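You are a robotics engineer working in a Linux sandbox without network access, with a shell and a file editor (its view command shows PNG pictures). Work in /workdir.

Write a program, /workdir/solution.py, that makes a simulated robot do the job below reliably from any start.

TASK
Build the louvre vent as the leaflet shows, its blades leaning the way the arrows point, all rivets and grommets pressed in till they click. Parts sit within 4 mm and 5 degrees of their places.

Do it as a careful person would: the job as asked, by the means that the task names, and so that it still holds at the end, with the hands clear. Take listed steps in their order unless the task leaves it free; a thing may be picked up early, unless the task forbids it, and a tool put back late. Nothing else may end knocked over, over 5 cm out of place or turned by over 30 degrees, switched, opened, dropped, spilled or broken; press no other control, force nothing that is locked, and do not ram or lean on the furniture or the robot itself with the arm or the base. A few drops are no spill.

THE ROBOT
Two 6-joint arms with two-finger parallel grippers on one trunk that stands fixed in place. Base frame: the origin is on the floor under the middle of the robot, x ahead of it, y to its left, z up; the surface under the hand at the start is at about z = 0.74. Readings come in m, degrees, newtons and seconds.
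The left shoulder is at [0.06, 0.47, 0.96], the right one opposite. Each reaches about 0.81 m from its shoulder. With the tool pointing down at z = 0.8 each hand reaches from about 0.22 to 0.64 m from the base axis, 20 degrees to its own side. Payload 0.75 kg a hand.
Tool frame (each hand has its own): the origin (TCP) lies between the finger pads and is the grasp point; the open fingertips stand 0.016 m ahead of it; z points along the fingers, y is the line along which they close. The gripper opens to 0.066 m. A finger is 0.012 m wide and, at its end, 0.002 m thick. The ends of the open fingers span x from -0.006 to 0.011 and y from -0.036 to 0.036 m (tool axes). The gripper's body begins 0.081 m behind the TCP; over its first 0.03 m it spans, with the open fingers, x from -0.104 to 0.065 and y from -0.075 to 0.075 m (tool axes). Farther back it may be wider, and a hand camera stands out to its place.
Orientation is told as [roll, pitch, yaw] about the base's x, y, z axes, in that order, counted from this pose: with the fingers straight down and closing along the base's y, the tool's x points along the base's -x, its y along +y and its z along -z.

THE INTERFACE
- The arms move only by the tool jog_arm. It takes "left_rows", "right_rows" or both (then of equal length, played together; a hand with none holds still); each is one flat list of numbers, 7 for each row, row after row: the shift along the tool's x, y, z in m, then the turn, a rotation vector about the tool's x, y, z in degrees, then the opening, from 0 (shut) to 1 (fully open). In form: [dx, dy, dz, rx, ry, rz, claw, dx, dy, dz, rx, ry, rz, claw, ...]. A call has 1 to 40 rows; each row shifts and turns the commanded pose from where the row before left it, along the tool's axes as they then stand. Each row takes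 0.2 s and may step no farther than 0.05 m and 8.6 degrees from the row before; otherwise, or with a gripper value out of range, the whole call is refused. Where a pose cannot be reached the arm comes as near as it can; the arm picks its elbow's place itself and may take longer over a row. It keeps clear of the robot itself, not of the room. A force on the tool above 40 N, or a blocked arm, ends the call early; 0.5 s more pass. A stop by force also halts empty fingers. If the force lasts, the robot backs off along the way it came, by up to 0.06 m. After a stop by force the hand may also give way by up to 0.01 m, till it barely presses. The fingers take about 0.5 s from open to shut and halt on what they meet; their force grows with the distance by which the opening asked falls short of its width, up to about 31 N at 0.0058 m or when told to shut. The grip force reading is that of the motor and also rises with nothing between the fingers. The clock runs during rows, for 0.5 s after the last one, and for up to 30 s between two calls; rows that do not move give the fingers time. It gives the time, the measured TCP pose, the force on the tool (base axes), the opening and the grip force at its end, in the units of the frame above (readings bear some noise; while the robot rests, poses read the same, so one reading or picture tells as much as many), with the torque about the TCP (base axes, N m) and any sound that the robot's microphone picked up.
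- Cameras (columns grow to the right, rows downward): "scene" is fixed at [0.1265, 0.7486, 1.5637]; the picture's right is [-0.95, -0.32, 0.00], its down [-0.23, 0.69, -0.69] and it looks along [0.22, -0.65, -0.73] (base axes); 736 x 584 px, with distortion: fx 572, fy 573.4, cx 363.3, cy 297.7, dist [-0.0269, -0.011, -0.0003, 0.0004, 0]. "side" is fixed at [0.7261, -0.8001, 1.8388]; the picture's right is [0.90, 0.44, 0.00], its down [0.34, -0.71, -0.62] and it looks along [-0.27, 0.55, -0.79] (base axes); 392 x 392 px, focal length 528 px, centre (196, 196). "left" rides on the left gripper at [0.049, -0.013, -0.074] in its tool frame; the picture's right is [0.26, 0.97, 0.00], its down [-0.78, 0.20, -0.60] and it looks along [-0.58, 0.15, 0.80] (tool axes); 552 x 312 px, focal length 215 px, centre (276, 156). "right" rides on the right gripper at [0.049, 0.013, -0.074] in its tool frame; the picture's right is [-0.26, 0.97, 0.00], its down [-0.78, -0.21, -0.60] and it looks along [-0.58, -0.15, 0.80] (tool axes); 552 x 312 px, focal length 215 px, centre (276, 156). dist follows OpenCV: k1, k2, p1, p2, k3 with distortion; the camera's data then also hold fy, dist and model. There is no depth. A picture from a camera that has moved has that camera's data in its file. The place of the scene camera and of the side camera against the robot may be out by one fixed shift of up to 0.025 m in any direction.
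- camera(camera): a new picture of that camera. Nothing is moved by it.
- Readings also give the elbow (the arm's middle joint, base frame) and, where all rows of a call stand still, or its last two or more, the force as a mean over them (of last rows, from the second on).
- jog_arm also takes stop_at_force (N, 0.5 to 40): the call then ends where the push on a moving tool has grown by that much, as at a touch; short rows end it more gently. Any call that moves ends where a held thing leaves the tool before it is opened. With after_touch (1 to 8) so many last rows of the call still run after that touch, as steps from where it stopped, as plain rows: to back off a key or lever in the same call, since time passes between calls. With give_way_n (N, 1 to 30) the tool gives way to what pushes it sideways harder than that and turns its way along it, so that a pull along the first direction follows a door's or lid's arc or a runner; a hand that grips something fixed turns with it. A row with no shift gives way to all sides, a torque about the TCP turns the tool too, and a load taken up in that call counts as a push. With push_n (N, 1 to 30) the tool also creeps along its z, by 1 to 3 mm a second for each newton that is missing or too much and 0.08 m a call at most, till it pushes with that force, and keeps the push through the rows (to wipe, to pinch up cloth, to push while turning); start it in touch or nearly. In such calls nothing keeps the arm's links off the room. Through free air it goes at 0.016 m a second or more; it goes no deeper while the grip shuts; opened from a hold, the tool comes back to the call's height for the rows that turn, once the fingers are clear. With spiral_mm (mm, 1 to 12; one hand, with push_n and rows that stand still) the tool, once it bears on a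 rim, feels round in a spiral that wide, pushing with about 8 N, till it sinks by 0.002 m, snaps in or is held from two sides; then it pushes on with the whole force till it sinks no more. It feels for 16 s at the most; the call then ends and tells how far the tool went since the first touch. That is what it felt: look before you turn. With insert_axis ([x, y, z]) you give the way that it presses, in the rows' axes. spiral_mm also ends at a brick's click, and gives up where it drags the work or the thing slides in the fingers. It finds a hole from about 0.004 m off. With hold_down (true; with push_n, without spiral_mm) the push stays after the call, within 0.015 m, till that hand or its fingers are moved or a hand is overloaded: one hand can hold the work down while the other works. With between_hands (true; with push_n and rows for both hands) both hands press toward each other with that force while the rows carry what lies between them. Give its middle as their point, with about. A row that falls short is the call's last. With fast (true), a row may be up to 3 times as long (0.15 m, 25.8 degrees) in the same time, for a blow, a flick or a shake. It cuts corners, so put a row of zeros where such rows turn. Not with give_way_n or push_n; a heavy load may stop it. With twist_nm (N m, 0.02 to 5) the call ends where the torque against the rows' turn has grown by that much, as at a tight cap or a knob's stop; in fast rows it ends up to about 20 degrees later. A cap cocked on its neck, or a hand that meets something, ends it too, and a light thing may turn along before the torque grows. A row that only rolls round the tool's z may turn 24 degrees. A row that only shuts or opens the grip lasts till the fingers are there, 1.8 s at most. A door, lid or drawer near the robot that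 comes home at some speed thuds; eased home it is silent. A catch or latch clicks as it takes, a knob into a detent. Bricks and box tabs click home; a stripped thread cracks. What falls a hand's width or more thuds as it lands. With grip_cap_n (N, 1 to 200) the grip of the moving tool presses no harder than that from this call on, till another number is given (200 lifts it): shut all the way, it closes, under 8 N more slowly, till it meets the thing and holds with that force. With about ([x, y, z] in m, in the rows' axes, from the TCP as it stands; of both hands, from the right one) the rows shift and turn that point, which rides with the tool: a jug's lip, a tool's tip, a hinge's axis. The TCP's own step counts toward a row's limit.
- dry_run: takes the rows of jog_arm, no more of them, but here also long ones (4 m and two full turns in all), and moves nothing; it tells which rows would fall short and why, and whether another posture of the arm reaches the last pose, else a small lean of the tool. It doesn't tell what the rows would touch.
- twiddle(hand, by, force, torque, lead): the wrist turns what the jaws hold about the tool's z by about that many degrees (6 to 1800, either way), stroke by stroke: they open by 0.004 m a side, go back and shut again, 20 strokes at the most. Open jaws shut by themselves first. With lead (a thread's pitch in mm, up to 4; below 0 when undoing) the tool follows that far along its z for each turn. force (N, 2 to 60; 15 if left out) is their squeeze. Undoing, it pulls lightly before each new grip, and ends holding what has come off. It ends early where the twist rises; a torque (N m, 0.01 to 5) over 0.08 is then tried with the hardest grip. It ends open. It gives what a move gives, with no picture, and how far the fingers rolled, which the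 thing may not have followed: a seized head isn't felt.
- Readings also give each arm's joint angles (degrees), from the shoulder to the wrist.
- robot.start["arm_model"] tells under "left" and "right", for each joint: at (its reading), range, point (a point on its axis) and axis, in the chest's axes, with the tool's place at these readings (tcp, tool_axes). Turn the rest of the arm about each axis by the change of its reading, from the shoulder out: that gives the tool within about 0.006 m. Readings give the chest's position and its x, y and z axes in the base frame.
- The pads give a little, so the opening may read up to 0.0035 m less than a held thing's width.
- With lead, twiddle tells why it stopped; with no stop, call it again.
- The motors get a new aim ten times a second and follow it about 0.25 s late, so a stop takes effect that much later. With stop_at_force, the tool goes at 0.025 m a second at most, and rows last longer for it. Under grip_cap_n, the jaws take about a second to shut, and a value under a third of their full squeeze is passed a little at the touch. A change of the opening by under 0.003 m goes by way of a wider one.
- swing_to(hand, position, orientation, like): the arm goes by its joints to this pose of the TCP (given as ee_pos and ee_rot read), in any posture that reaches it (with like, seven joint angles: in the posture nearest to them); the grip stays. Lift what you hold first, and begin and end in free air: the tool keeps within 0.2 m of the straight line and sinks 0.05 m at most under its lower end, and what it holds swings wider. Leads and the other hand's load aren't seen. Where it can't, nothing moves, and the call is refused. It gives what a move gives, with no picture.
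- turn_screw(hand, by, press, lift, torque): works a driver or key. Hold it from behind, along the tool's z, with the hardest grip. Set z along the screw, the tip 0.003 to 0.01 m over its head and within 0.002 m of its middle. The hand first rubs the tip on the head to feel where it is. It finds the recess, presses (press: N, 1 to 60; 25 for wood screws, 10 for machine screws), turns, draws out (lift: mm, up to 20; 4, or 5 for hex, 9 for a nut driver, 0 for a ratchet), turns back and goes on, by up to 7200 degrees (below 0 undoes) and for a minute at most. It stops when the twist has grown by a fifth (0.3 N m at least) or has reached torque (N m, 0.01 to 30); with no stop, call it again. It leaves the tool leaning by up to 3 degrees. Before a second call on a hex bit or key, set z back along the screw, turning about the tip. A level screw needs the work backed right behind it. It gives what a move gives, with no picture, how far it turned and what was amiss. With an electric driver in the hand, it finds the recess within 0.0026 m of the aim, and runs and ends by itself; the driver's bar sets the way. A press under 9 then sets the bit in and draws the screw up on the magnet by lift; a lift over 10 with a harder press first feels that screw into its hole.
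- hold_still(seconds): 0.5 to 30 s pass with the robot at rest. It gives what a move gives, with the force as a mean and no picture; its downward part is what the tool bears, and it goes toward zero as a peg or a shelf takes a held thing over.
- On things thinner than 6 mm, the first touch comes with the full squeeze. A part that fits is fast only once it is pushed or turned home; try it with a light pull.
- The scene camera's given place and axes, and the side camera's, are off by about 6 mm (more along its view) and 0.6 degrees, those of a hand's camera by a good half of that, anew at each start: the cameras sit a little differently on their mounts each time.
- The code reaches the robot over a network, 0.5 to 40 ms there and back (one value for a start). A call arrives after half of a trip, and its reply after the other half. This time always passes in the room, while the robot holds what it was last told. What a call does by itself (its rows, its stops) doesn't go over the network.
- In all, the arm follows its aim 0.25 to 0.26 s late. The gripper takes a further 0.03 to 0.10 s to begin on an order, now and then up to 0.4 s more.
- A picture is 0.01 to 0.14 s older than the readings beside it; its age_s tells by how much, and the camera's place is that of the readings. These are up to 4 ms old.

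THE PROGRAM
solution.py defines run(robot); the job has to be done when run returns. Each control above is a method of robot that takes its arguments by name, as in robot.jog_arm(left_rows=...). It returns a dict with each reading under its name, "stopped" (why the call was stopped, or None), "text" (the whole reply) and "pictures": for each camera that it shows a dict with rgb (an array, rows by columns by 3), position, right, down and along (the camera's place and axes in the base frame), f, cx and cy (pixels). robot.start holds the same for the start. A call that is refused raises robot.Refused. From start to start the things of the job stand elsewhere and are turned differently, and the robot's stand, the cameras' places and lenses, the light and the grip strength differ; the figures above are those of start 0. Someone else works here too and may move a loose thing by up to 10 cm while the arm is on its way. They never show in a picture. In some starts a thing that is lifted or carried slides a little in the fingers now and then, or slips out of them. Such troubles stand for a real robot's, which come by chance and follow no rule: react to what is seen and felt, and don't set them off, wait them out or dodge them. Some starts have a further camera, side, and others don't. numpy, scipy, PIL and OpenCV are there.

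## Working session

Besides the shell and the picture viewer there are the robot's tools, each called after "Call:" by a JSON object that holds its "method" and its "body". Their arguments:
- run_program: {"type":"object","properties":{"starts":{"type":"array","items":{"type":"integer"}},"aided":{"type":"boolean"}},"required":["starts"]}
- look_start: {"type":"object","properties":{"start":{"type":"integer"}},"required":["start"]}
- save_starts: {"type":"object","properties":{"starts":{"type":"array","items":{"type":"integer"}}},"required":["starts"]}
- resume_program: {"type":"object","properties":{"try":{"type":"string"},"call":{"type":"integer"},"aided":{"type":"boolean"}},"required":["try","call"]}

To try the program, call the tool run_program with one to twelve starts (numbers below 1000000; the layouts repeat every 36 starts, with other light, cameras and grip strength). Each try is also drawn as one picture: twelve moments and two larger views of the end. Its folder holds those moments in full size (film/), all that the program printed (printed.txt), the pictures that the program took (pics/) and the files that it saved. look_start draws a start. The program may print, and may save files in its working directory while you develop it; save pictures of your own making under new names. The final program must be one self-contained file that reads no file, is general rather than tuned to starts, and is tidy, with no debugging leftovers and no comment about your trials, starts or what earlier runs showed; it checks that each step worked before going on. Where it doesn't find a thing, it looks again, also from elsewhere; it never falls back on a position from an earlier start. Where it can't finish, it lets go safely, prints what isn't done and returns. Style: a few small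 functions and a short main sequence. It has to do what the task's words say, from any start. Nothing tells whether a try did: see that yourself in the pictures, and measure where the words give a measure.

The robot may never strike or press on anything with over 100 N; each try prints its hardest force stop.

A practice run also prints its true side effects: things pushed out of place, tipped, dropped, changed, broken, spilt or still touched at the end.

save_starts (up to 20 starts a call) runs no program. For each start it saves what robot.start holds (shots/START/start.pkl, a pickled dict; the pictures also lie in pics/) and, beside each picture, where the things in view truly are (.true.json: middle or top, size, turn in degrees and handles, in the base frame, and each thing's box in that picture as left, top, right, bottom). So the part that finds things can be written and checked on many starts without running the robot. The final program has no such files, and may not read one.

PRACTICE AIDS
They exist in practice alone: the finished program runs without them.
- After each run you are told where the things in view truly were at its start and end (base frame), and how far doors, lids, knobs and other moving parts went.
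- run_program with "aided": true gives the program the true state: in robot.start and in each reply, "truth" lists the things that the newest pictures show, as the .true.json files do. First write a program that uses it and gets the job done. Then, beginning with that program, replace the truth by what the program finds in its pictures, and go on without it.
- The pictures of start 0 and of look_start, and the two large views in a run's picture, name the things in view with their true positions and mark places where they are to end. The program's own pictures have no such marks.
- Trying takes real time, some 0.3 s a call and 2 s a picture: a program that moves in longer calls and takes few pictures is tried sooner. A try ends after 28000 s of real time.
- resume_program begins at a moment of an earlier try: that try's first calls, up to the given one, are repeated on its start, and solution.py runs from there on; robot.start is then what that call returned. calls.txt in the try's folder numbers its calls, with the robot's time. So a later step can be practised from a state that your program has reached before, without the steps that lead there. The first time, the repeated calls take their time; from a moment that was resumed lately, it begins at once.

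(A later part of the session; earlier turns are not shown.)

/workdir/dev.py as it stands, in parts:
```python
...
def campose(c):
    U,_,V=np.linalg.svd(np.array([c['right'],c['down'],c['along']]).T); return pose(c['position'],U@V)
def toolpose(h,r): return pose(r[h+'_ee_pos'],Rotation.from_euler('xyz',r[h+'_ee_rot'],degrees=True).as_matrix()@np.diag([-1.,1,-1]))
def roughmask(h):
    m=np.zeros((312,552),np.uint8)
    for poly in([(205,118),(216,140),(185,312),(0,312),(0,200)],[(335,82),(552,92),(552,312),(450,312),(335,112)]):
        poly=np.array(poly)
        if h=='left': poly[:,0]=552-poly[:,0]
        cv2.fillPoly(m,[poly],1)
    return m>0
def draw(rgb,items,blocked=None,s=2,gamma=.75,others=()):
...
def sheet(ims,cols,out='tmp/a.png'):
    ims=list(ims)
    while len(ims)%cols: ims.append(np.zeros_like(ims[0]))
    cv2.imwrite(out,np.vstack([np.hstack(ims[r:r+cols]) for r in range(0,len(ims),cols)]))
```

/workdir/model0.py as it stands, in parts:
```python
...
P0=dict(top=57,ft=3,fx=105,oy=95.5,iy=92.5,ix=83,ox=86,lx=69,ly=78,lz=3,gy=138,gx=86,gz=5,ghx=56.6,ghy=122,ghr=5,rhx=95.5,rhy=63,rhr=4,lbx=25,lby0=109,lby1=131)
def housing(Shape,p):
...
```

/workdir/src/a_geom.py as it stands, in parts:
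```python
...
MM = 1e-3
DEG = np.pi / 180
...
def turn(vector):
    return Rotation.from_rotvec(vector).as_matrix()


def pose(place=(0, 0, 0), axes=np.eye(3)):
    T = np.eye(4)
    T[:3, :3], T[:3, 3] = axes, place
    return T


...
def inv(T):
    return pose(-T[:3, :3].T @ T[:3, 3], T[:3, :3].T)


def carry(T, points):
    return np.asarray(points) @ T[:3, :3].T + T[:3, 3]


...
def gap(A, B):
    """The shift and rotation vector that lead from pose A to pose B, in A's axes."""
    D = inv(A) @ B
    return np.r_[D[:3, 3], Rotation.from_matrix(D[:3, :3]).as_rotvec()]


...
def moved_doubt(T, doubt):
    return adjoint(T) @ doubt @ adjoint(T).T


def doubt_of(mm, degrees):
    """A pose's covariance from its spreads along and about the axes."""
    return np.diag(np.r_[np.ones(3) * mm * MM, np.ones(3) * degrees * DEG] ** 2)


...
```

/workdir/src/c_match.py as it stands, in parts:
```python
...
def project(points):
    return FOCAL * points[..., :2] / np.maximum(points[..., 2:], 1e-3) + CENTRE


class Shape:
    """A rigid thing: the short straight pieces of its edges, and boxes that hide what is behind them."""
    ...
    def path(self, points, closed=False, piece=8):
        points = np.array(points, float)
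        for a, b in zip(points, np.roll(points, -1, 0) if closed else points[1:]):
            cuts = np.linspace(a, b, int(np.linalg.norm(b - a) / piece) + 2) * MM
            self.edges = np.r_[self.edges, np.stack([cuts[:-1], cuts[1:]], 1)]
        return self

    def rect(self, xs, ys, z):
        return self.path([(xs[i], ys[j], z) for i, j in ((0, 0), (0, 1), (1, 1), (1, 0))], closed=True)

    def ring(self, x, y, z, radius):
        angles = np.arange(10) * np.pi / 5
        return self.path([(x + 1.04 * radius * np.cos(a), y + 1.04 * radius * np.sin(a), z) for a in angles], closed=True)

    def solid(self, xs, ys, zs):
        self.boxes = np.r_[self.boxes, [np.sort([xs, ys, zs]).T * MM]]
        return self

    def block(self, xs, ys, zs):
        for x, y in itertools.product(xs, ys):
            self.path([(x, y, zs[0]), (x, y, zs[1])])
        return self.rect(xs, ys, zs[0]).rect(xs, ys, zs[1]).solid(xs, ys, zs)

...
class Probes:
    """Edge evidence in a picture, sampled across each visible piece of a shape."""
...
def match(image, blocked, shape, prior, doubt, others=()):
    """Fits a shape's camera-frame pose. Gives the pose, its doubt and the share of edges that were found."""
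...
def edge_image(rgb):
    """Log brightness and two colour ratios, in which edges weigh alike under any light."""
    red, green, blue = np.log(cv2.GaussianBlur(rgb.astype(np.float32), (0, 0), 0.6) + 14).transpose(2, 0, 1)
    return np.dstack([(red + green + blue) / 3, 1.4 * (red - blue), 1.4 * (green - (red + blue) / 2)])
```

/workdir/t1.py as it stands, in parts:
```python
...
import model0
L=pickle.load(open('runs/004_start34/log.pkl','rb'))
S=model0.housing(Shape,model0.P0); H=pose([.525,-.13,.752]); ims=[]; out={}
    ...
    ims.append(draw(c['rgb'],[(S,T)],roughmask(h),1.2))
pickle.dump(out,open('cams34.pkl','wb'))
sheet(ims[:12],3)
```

View /workdir/tmp/a.png

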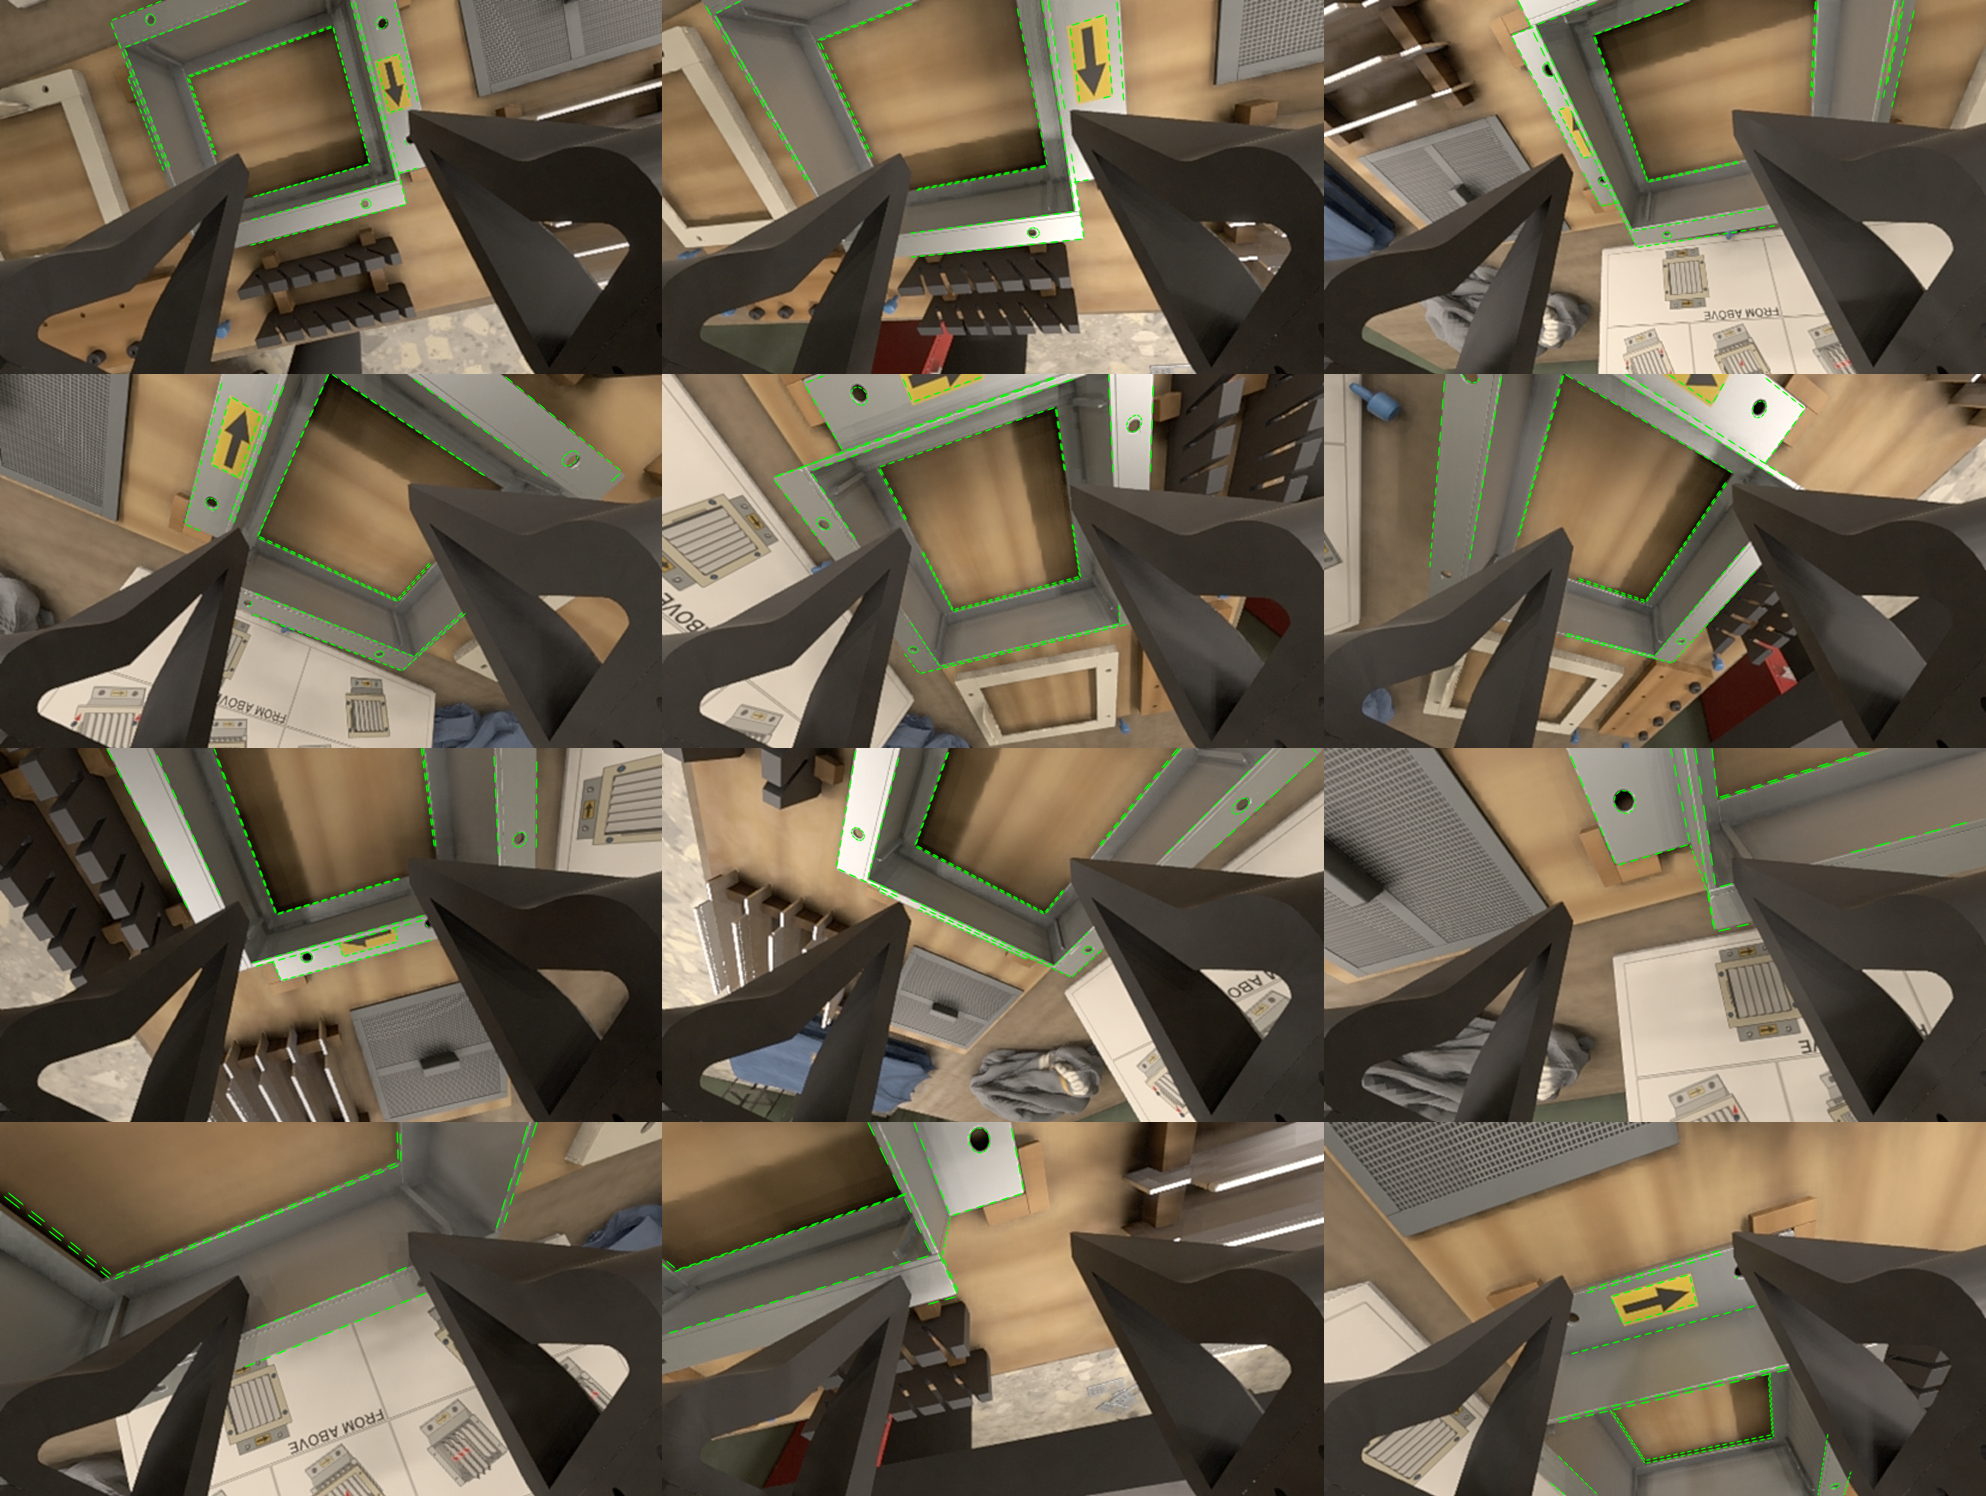

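```bash
cd /workdir; cat >> dev.py <<'E'
def rectify(rgb,T,o,u,v,ur,vr,s=4,gamma=.6,grid=10):
    "T body->camera; plane through o (mm) spanned by u,v"
    uu,vv=np.meshgrid(np.arange(ur[0],ur[1],1/s),np.arange(vr[1],vr[0],-1/s))
    P=(np.array(o)+uu[...,None]*np.array(u)+vv[...,None]*np.array(v))*MM
    im=cv2.remap((255*(rgb[:,:,::-1]/255.)**gamma).astype(np.uint8),project(carry(T,P)).astype(np.float32),None,cv2.INTER_CUBIC)
    for a in range(int(np.ceil(ur[0]/grid))*grid,int(ur[1]),grid):
        for b in range(int(np.ceil(vr[0]/grid))*grid,int(vr[1]),grid):
            cv2.circle(im,(int((a-ur[0])*s),int((vr[1]-b)*s)),1,(0,255,0),-1)
        if a%(2*grid)==0: cv2.putText(im,str(a),(int((a-ur[0])*s)-10,12),0,.4,(255,255,255),1)
    for b in range(int(np.ceil(vr[0]/grid))*grid,int(vr[1]),grid):
        if b%(2*grid)==0: cv2.putText(im,str(b),(0,int((vr[1]-b)*s)+4),0,.4,(255,255,255),1)
    return im
def stack(ims,out='tmp/a.png',axis=0):
    w=max(i.shape[1-axis] for i in ims)
    ims=[cv2.copyMakeBorder(i,0,(w-i.shape[0])*axis,0,(w-i.shape[1])*(1-axis),0) for i in ims]
    im=np.concatenate(ims,axis); cv2.imwrite(out,im); return im
E
cat > t2.py <<'E'
from dev import *
import model0
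L=pickle.load(open('runs/004_start34/log.pkl','rb'))
S=model0.housing(Shape,model0.P0); H=pose([.525,-.13,.752]); ims=[]; out={}
for x in(-210,-155): S.block((x-5,x+5),(-80.5,80.5),(0,46))
for k in range(6): S.path([(-220+31*k,-285-78,46),(-220+31*k,-285+78,46)]).solid((-221+31*k,-219+31*k),(-285-78,-285+78),(0,45))
S.block((42-76,42+76),(-285-90,-285+90),(0,3)).block((22,62),(-289,-281),(3,18))
for k in range(4): S.ring(-205,190+55*k,24,9)
F=Shape().block((-106,106),(-98,98),(0,12)); Tf=pose([.536,.167,.752],turn(Z*-3*DEG))
S.edges=np.r_[S.edges,carry(inv(H)@Tf,F.edges)]
for i in list(range(24))+[33,34,38,39,40,41,42]:
    h,r,c=L[i]; C=campose(c); tool=toolpose(h,r)
    D=moved_doubt(inv(H)@tool,doubt_of(5,2.5))
    T,cov,q=match(edge_image(c['rgb']),roughmask(h),S,inv(C)@H,D)
    e=gap(tool,H@inv(T)@inv(C)@tool); out[i]=H@inv(T)
    if i>12: print(i,round(q,2),e[:3]*1e3,e[3:]/DEG)
pickle.dump(out,open('cams34.pkl','wb'))
R=lambda i,*a,**k:rectify(L[i][2]['rgb'],inv(out[i])@H,*a,**k)
a=stack([R(13,(-215,0,0),Y,Z,(-100,100),(-10,60),5),R(14,(-150,0,0),Y,Z,(-100,100),(-10,60),5),R(17,(-221,-285,0),Y,Z,(-100,100),(-10,60),5),R(20,(-64,-285,0),Y,Z,(-100,100),(-10,60),5)])
b=stack([R(16,(0,0,0),Y,-X,(-160,180),(80,280),2.5,grid=20),R(19,(0,0,0),Y,-X,(-420,-100),(20,280),2.5,grid=20)])
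stack([a,b],axis=1)
E
python3 t2.py
```

```text
13 0.59 [ 4.79  5.53 -4.04] [3.47 0.95 1.97]
14 0.62 [ 0.41 -1.58 -0.68] [-3.28 -2.05  1.35]
15 0.6 [ 5.8  -1.44 -0.84] [-2.44  2.08  1.16]
16 0.69 [10.45  9.65  3.2 ] [-2.37 -0.    1.17]
17 0.7 [ 0.26 -2.22  1.94] [1.24 2.29 0.6 ]
18 0.63 [-5.92  5.74 -0.55] [-2.92  0.96  1.12]
19 0.66 [-2.69  3.34  5.77] [-3.47 -2.47  0.52]
20 0.67 [-1.39  5.42 -4.42] [-2.63 -2.72  1.34]
21 0.6 [-2.71  3.93  5.99] [-1.32 -2.98  0.71]
22 0.63 [-5.83  3.06  3.75] [-4.08  1.51  1.86]
23 0.61 [-2.05  5.28  0.59] [1.48 3.76 1.35]
33 0.56 [-2.2   6.23 -0.05] [-5.15  0.12  5.56]
34 0.53 [-0.21 -1.77 -2.06] [-0.57 -1.91  8.15]
38 0.33 [-9.29 -3.57 -5.57] [-3.13 -2.93  4.42]
39 0.33 [ 3.53 -3.81 -1.26] [2.78 1.41 1.96]
40 0.47 [5.76 2.09 2.6 ] [-2.62 -0.84 -0.19]
41 0.43 [ 0.57 12.62 -4.36] [-3.57  0.87  5.12]
42 0.41 [ 2.93 -5.42  9.15] [-0.77  5.4   4.98]
```

View /workdir/tmp/a.png

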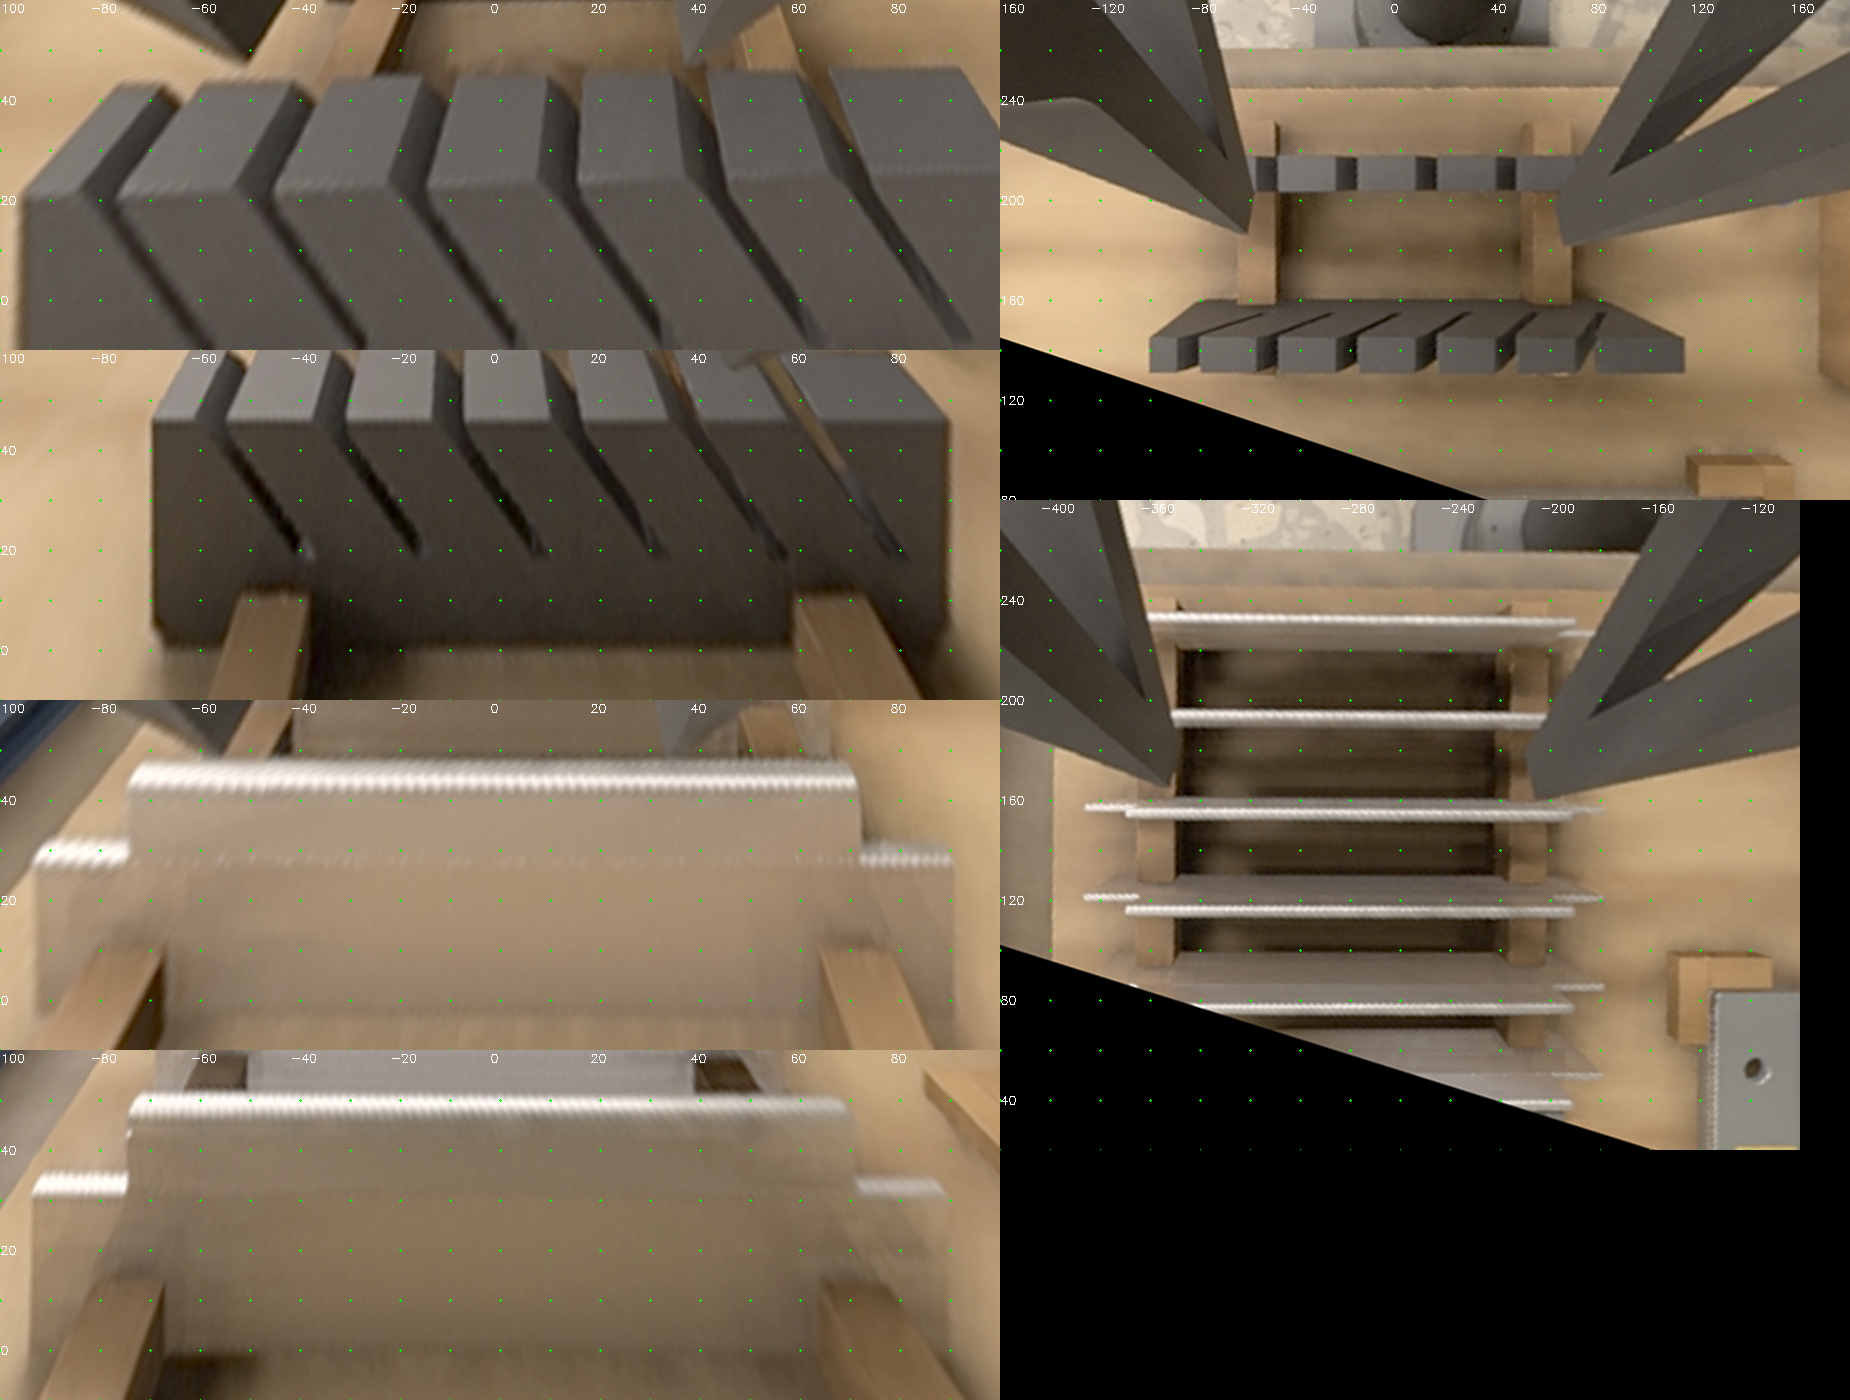

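```bash
cd /workdir; cat >> model0.py <<'E'
import numpy as np
P0.update(dx=0.01,dy=0.01,ct=5.1,cl=80.1,ch=46.1,cp=23.4,cy0=-70.5,ca=35,cw=4.1,cc=4.1,cb=19,bt=1.2,bl=90.1,bu=72.1,bm=30.1,bh=46.1,
  sx=76.1,sy=90.1,sz=3.1,sb=8.1,hl=20.1,ht=3.1,hz=17.5,sbar=6.1,ry=54,rw=6.1,rz=12.1,rx0=-230,rx1=-135,qy=72,qx0=-236,qx1=-49,
  bx0=-246,bx1=125,by0=-400,by1=400,px0=-228,px1=-128,py0=166,py1=383,pz=14,phx=-150,phr=3,gr=9.1,gz1=23.5,gz0=16,gri=3,
  jx0=62,jx1=99,jy0=113,jy1=151,jz=8,
  Fx=105.6,Fy=97.6,Fz=12,Fix=82,Fiy=76,Tx0=84,Tx1=88,Ty=40,Tz=35.5,Fpx=11,Fpy=297,Fa=-3,Fhx=95.5,Fhy=63,Fhr=4.5)
def comb(Shape,p):
    S=Shape();t=np.tan(np.radians(p['ca']));h=p['ch'];pts=[(-p['cl']+3,0),(-p['cl'],3),(-p['cl'],h)]
    for k in range(6):
        y=p['cy0']+k*p['cp'];yb=y+t*(h-p['cb'])
        pts+=[(y,h),(yb,p['cb']),(yb+p['cw'],p['cb']),(y+p['cw']+t*p['cc'],h-p['cc']),(y+p['cw']+t*p['cc'],h)]
    pts+=[(p['cl'],h),(p['cl'],3),(p['cl']-3,0)]
    for s in(-1,1): S.path([(s*p['ct'],y,z) for y,z in pts],True)
    for y,z in pts:
        if z==h: S.path([(-p['ct'],y,z),(p['ct'],y,z)])
    return S.solid((-p['ct'],p['ct']),(-p['cl'],p['cl']),(0,h))
def blade(Shape,p):
    S=Shape();l,u,m,h,t=[p[k] for k in('bl','bu','bm','bh','bt')]
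    for s in(-1,1): S.path([(s*t,y,z) for y,z in[(-l,0),(-l,m),(-u,m),(-u,h),(u,h),(u,m),(l,m),(l,0)]],True)
    return S.solid((-t,t),(-l,l),(0,m)).solid((-t,t),(-u,u),(0,h))
def screen(Shape,p):
    S=Shape().block((-p['sx'],p['sx']),(-p['sy'],p['sy']),(0,p['sz'])).block((-p['hl'],p['hl']),(-p['ht'],p['ht']),(p['sz'],p['hz']))
    for s in(-1,1): S.rect((-p['sx']+p['sb'],p['sx']-p['sb']),(s*p['sbar'],s*(p['sy']-p['sb'])),p['sz'])
    return S
def frame(Shape,p):
    S=Shape().rect((-p['Fx'],p['Fx']),(-p['Fy'],p['Fy']),p['Fz']).rect((-p['Fx'],p['Fx']),(-p['Fy'],p['Fy']),0).rect((-p['Fix'],p['Fix']),(-p['Fiy'],p['Fiy']),p['Fz'])
    S.block((p['Tx0'],p['Tx1']),(-p['Ty'],p['Ty']),(p['Fz'],p['Tz']))
    for s in(-1,1):
        S.solid((s*p['Fix'],s*p['Fx']),(-p['Fy'],p['Fy']),(0,p['Fz'])).solid((-p['Fx'],p['Fx']),(s*p['Fiy'],s*p['Fy']),(0,p['Fz']))
        for t in(-1,1): S.ring(s*p['Fhx'],t*p['Fhy'],p['Fz'],p['Fhr'])
    return S
def board(Shape,p):
    S=Shape().rect((p['bx0'],p['bx1']),(p['by0'],p['by1']),0).block((p['px0'],p['px1']),(p['py0'],p['py1']),(0,p['pz']))
    for k in range(4):
        S.ring(p['phx'],190+55*k,p['pz'],p['phr']).ring(-205,190+55*k,p['gz1'],p['gr']).ring(-205,190+55*k,p['gz1'],p['gri']).solid((-211,-199),(184+55*k,196+55*k),(14,23))
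    for s in(-1,1):
        S.block((p['rx0'],p['rx1']),(s*p['ry']-p['rw'],s*p['ry']+p['rw']),(0,p['rz'])).block((p['qx0'],p['qx1']),(-285+s*p['qy']-p['rw'],-285+s*p['qy']+p['rw']),(0,p['rz']))
    return S
def whole(Shape,p,carry,pose,turn):
    S=housing(Shape,p);d=np.array([p['dx'],p['dy'],0])
    for s in(-1,1):
        for t in(-1,1):
            a=[(p['jx0'],p['gy']+1),(p['jx0'],p['jy1']),(p['jx1'],p['jy1']),(p['jx1'],p['jy0']),(p['gx']+1,p['jy0'])]
            S.path([(s*x,t*y,p['jz']) for x,y in a])
    def add(B,o,R=np.eye(3)):
        T=pose((np.array(o)+d)*1e-3,R);S.edges=np.r_[S.edges,carry(T,B.edges)];S.boxes=np.r_[S.boxes,np.sort(carry(pose(T[:3,3]),B.boxes),1)]
    add(board(Shape,p),(0,0,0));c=comb(Shape,p);b=blade(Shape,p)
    for x in(-210,-155): add(c,(x,0,0))
    for k in range(6): add(b,(-220+31*k,-285,0))
    add(screen(Shape,p),(42,-285,0));add(frame(Shape,p),(p['Fpx'],p['Fpy'],0),turn(np.array([0,0,np.radians(p['Fa'])])))
    return S
E
cat > ba1.py <<'E'
from dev import *
import model0,sys,os
L=pickle.load(open('runs/004_start34/log.pkl','rb'));H=pose([.525,-.13,.752])
P={k:v+.0137*(i%7+1) for i,(k,v) in enumerate(model0.P0.items())}
if os.path.exists('P.pkl'): P.update(pickle.load(open('P.pkl','rb')))
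for a in sys.argv[2:]: k,v=a.split('=');P[k]=float(v)+.0113
build=lambda p:model0.whole(Shape,p,carry,pose,turn)
V=list(range(24))+[33,34,35,38,39,40,41,42]; keys=list(P); img={i:edge_image(L[i][2]['rgb']) for i in V}
for it in range(int(sys.argv[1])):
    S=build(P); dE=[]
    for k in keys:
        e=build({**P,k:P[k]+1e-5}).edges; dE.append((e-S.edges).mean(1)/1e-5 if e.shape==S.edges.shape else 0*S.edges[:,0])
    dE=np.array(dE); A=np.eye(len(keys))/2**2; b=np.zeros(len(keys)); out={};qs=[]
    for i in V:
        h,r,c=L[i]; C=campose(c); tool=toolpose(h,r); D=moved_doubt(inv(H)@tool,doubt_of(5,2.5))
        T,cov,q=match(img[i],roughmask(h),S,inv(C)@H,D); out[i]=H@inv(T); qs.append(q)
        pr=Probes(img[i],roughmask(h),S,T,[],8)
        across=np.arange(-16,17)/2; sg=2.5 if it<int(sys.argv[1])/2 else 1.
        bel=np.exp(pr.evidence-.5*(across/sg)**2)*(pr.evidence>0); pk=across[bel.argmax(1)]; bel*=abs(across-pk[:,None])<1.1
        tot=bel.sum(1); off=bel@across/(tot+1e-9); w=pr.weight*tot/(tot+2)
        Jp=np.einsum('kni,ni->nk',dE[:,pr.index],pr.jacobian[:,:3]); Jc=pr.jacobian
        Hc=np.linalg.inv(Jc.T*w@Jc+np.linalg.inv(D)); B=Jp.T*w@Jc
        A+=Jp.T*w@Jp-B@Hc@B.T; b+=Jp.T*w@off-B@Hc@(Jc.T*w@off+np.linalg.inv(D)@gap(T,inv(C)@H))
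    d=np.linalg.solve(A,b)
    for k,x in zip(keys,d): P[k]+=x*1.3
print(np.array(qs)); sd=np.sqrt(np.diag(np.linalg.inv(A)))
print(' '.join(f'{k}={P[k]:.1f}'+('?' if s>.6 else '') for k,s in zip(keys,sd)))
pickle.dump(P,open('P.pkl','wb'));pickle.dump(out,open('cams34.pkl','wb'))
E
rm -f P.pkl; time python3 ba1.py 10; cat > show.py <<'E'
from dev import *
import model0,sys
L=pickle.load(open('runs/004_start34/log.pkl','rb'));H=pose([.525,-.13,.752]);P=pickle.load(open('P.pkl','rb'));C=pickle.load(open('cams34.pkl','rb'))
S=model0.whole(Shape,P,carry,pose,turn)
if __name__=='__main__': sheet([draw(L[i][2]['rgb'],[(S,inv(C[i])@H)],roughmask(L[i][0]),1.7)[:400] for i in map(int,sys.argv[1:])],2)
E
python3 show.py 13 16 17 22 33 38 40 41
```

```text
[0.73 0.73 0.72 0.74 0.74 0.72 0.73 0.71 0.71 0.67 0.75 0.7  0.72 0.73 0.74 0.74 0.75 0.7  0.7  0.71 0.71 0.72 0.71 0.7  0.41 0.57 0.53 0.62 0.67 0.66 0.45 0.7 ]
top=60.3 ft=-0.1 fx=103.5 oy=95.6 iy=92.7 ix=81.9 ox=85.3 lx=68.9 ly=78.6 lz=4.0 gy=139.1 gx=85.5 gz=8.1 ghx=55.0 ghy=122.6 ghr=4.2 rhx=94.1 rhy=62.4 rhr=2.9 lbx=24.7 lby0=107.1 lby1=130.4 dx=-0.2 dy=-0.7 ct=5.4 cl=80.5 ch=45.9 cp=24.0 cy0=-71.8 ca=36.9 cw=4.1 cc=2.6 cb=18.0 bt=1.5 bl=90.0 bu=71.6 bm=29.6 bh=45.4 sx=76.6 sy=90.2 sz=2.6 sb=10.7 hl=19.3 ht=6.2 hz=16.6 sbar=6.6 ry=54.7 rw=7.1 rz=14.3 rx0=-230.1 rx1=-135.1 qy=69.8 qx0=-234.9 qx1=-49.7 bx0=-245.2 bx1=123.3 by0=-399.4 by1=397.6 px0=-225.2 px1=-129.9 py0=166.6 py1=381.0 pz=13.4 phx=-150.1 phr=3.1 gr=9.1 gz1=22.1 gz0=16.1? gri=6.5 jx0=63.9 jx1=98.1 jy0=114.6 jy1=151.8 jz=5.8 Fx=105.7 Fy=98.2 Fz=11.4 Fix=78.0 Fiy=74.0 Tx0=81.7 Tx1=81.8 Ty=40.0? Tz=38.6 Fpx=10.3 Fpy=295.6 Fa=-3.3 Fhx=93.2 Fhy=62.0 Fhr=3.3
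real	3m10.101s
user	5m6.609s
sys	0m2.438s
```

View /workdir/tmp/a.png

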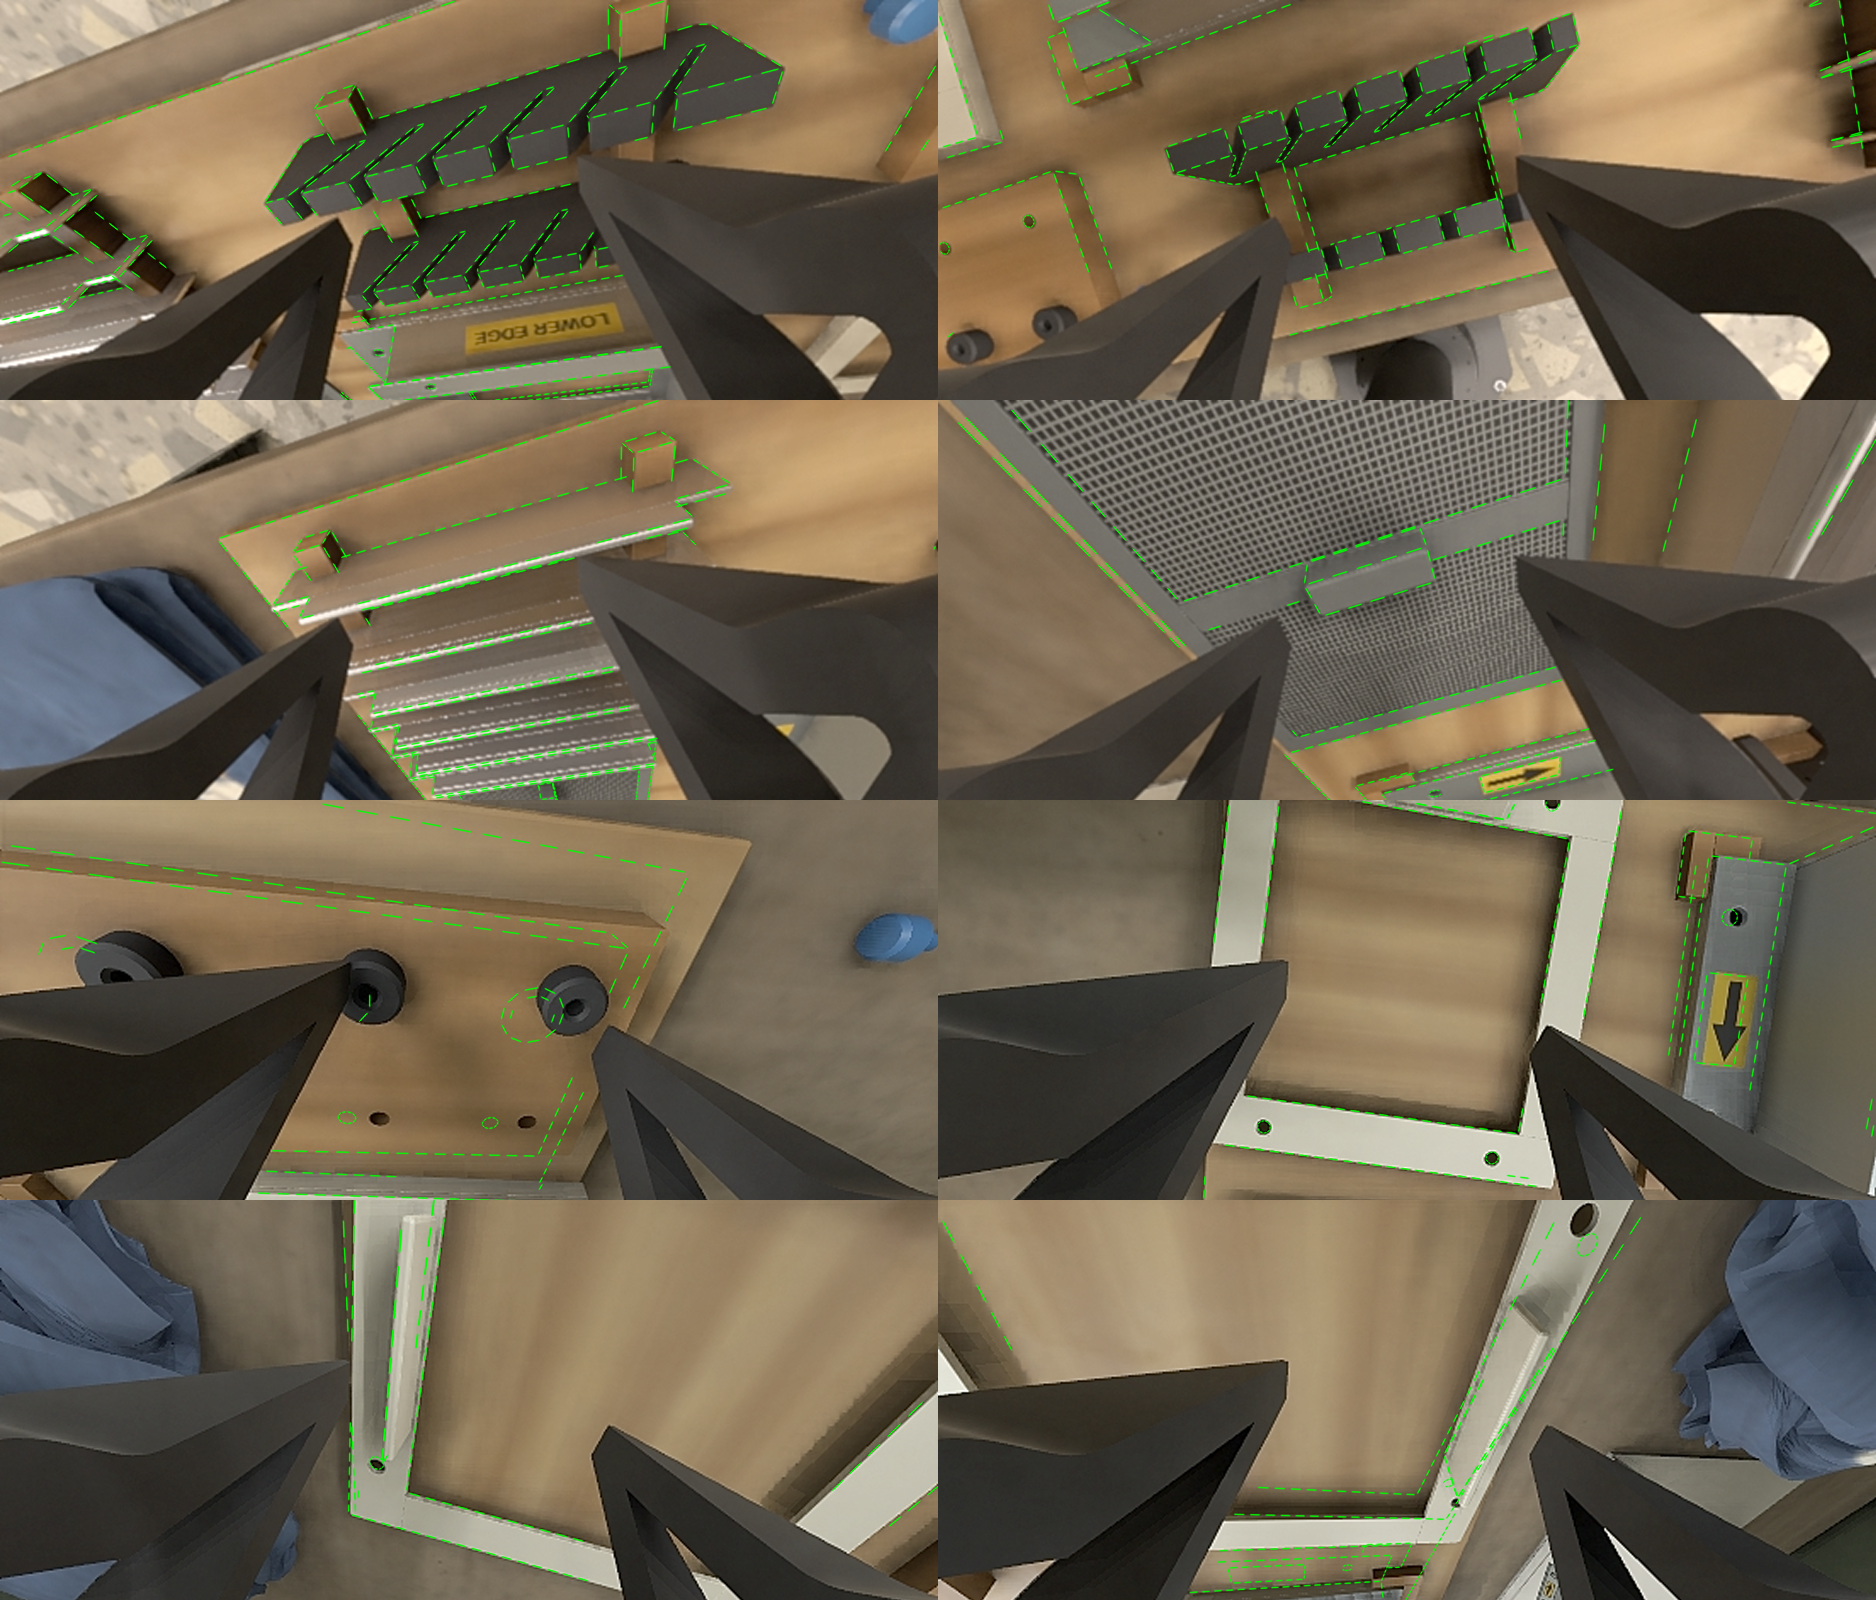

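```bash
cd /workdir; export OMP_NUM_THREADS=1 OPENBLAS_NUM_THREADS=1; cat > t3.py <<'E'
from show import *
R=lambda i,*a,**k:rectify(L[i][2]['rgb'],inv(C[i])@H,*a,**k)
def cr(i,x,y,w,h,s):
    im=L[i][2]['rgb'][y:y+h,x:x+w,::-1].astype(float); im=(im-im.min())/(np.percentile(im,99)-im.min())
    return cv2.resize((255*np.clip(im,0,1)**.7).astype(np.uint8),None,fx=s,fy=s,interpolation=cv2.INTER_CUBIC)
a=stack([R(9,(82,0,0),Y,Z,(55,105),(-5,70),6,1),R(8,(82,0,0),Y,Z,(-105,-55),(-5,70),6,1),R(10,(-82,0,0),Y,Z,(-105,-55),(-5,70),6,1),R(4,(0,-80,0),X,Z,(55,105),(-5,70),6,1),R(4,(0,-80,0),X,Z,(-105,-55),(-5,70),6,1),R(6,(0,-80,0),X,Z,(-105,-55),(-5,70),6,1)],axis=1)
b=stack([cr(9,315,20,110,90,4),cr(9,50,115,80,90,4),cr(37,250,68,70,52,7),cr(33,305,88,62,52,7),cr(35,262,76,60,64,6)],axis=1)
stack([a,b])
E
python3 t3.py
```

```text
(no output)
```

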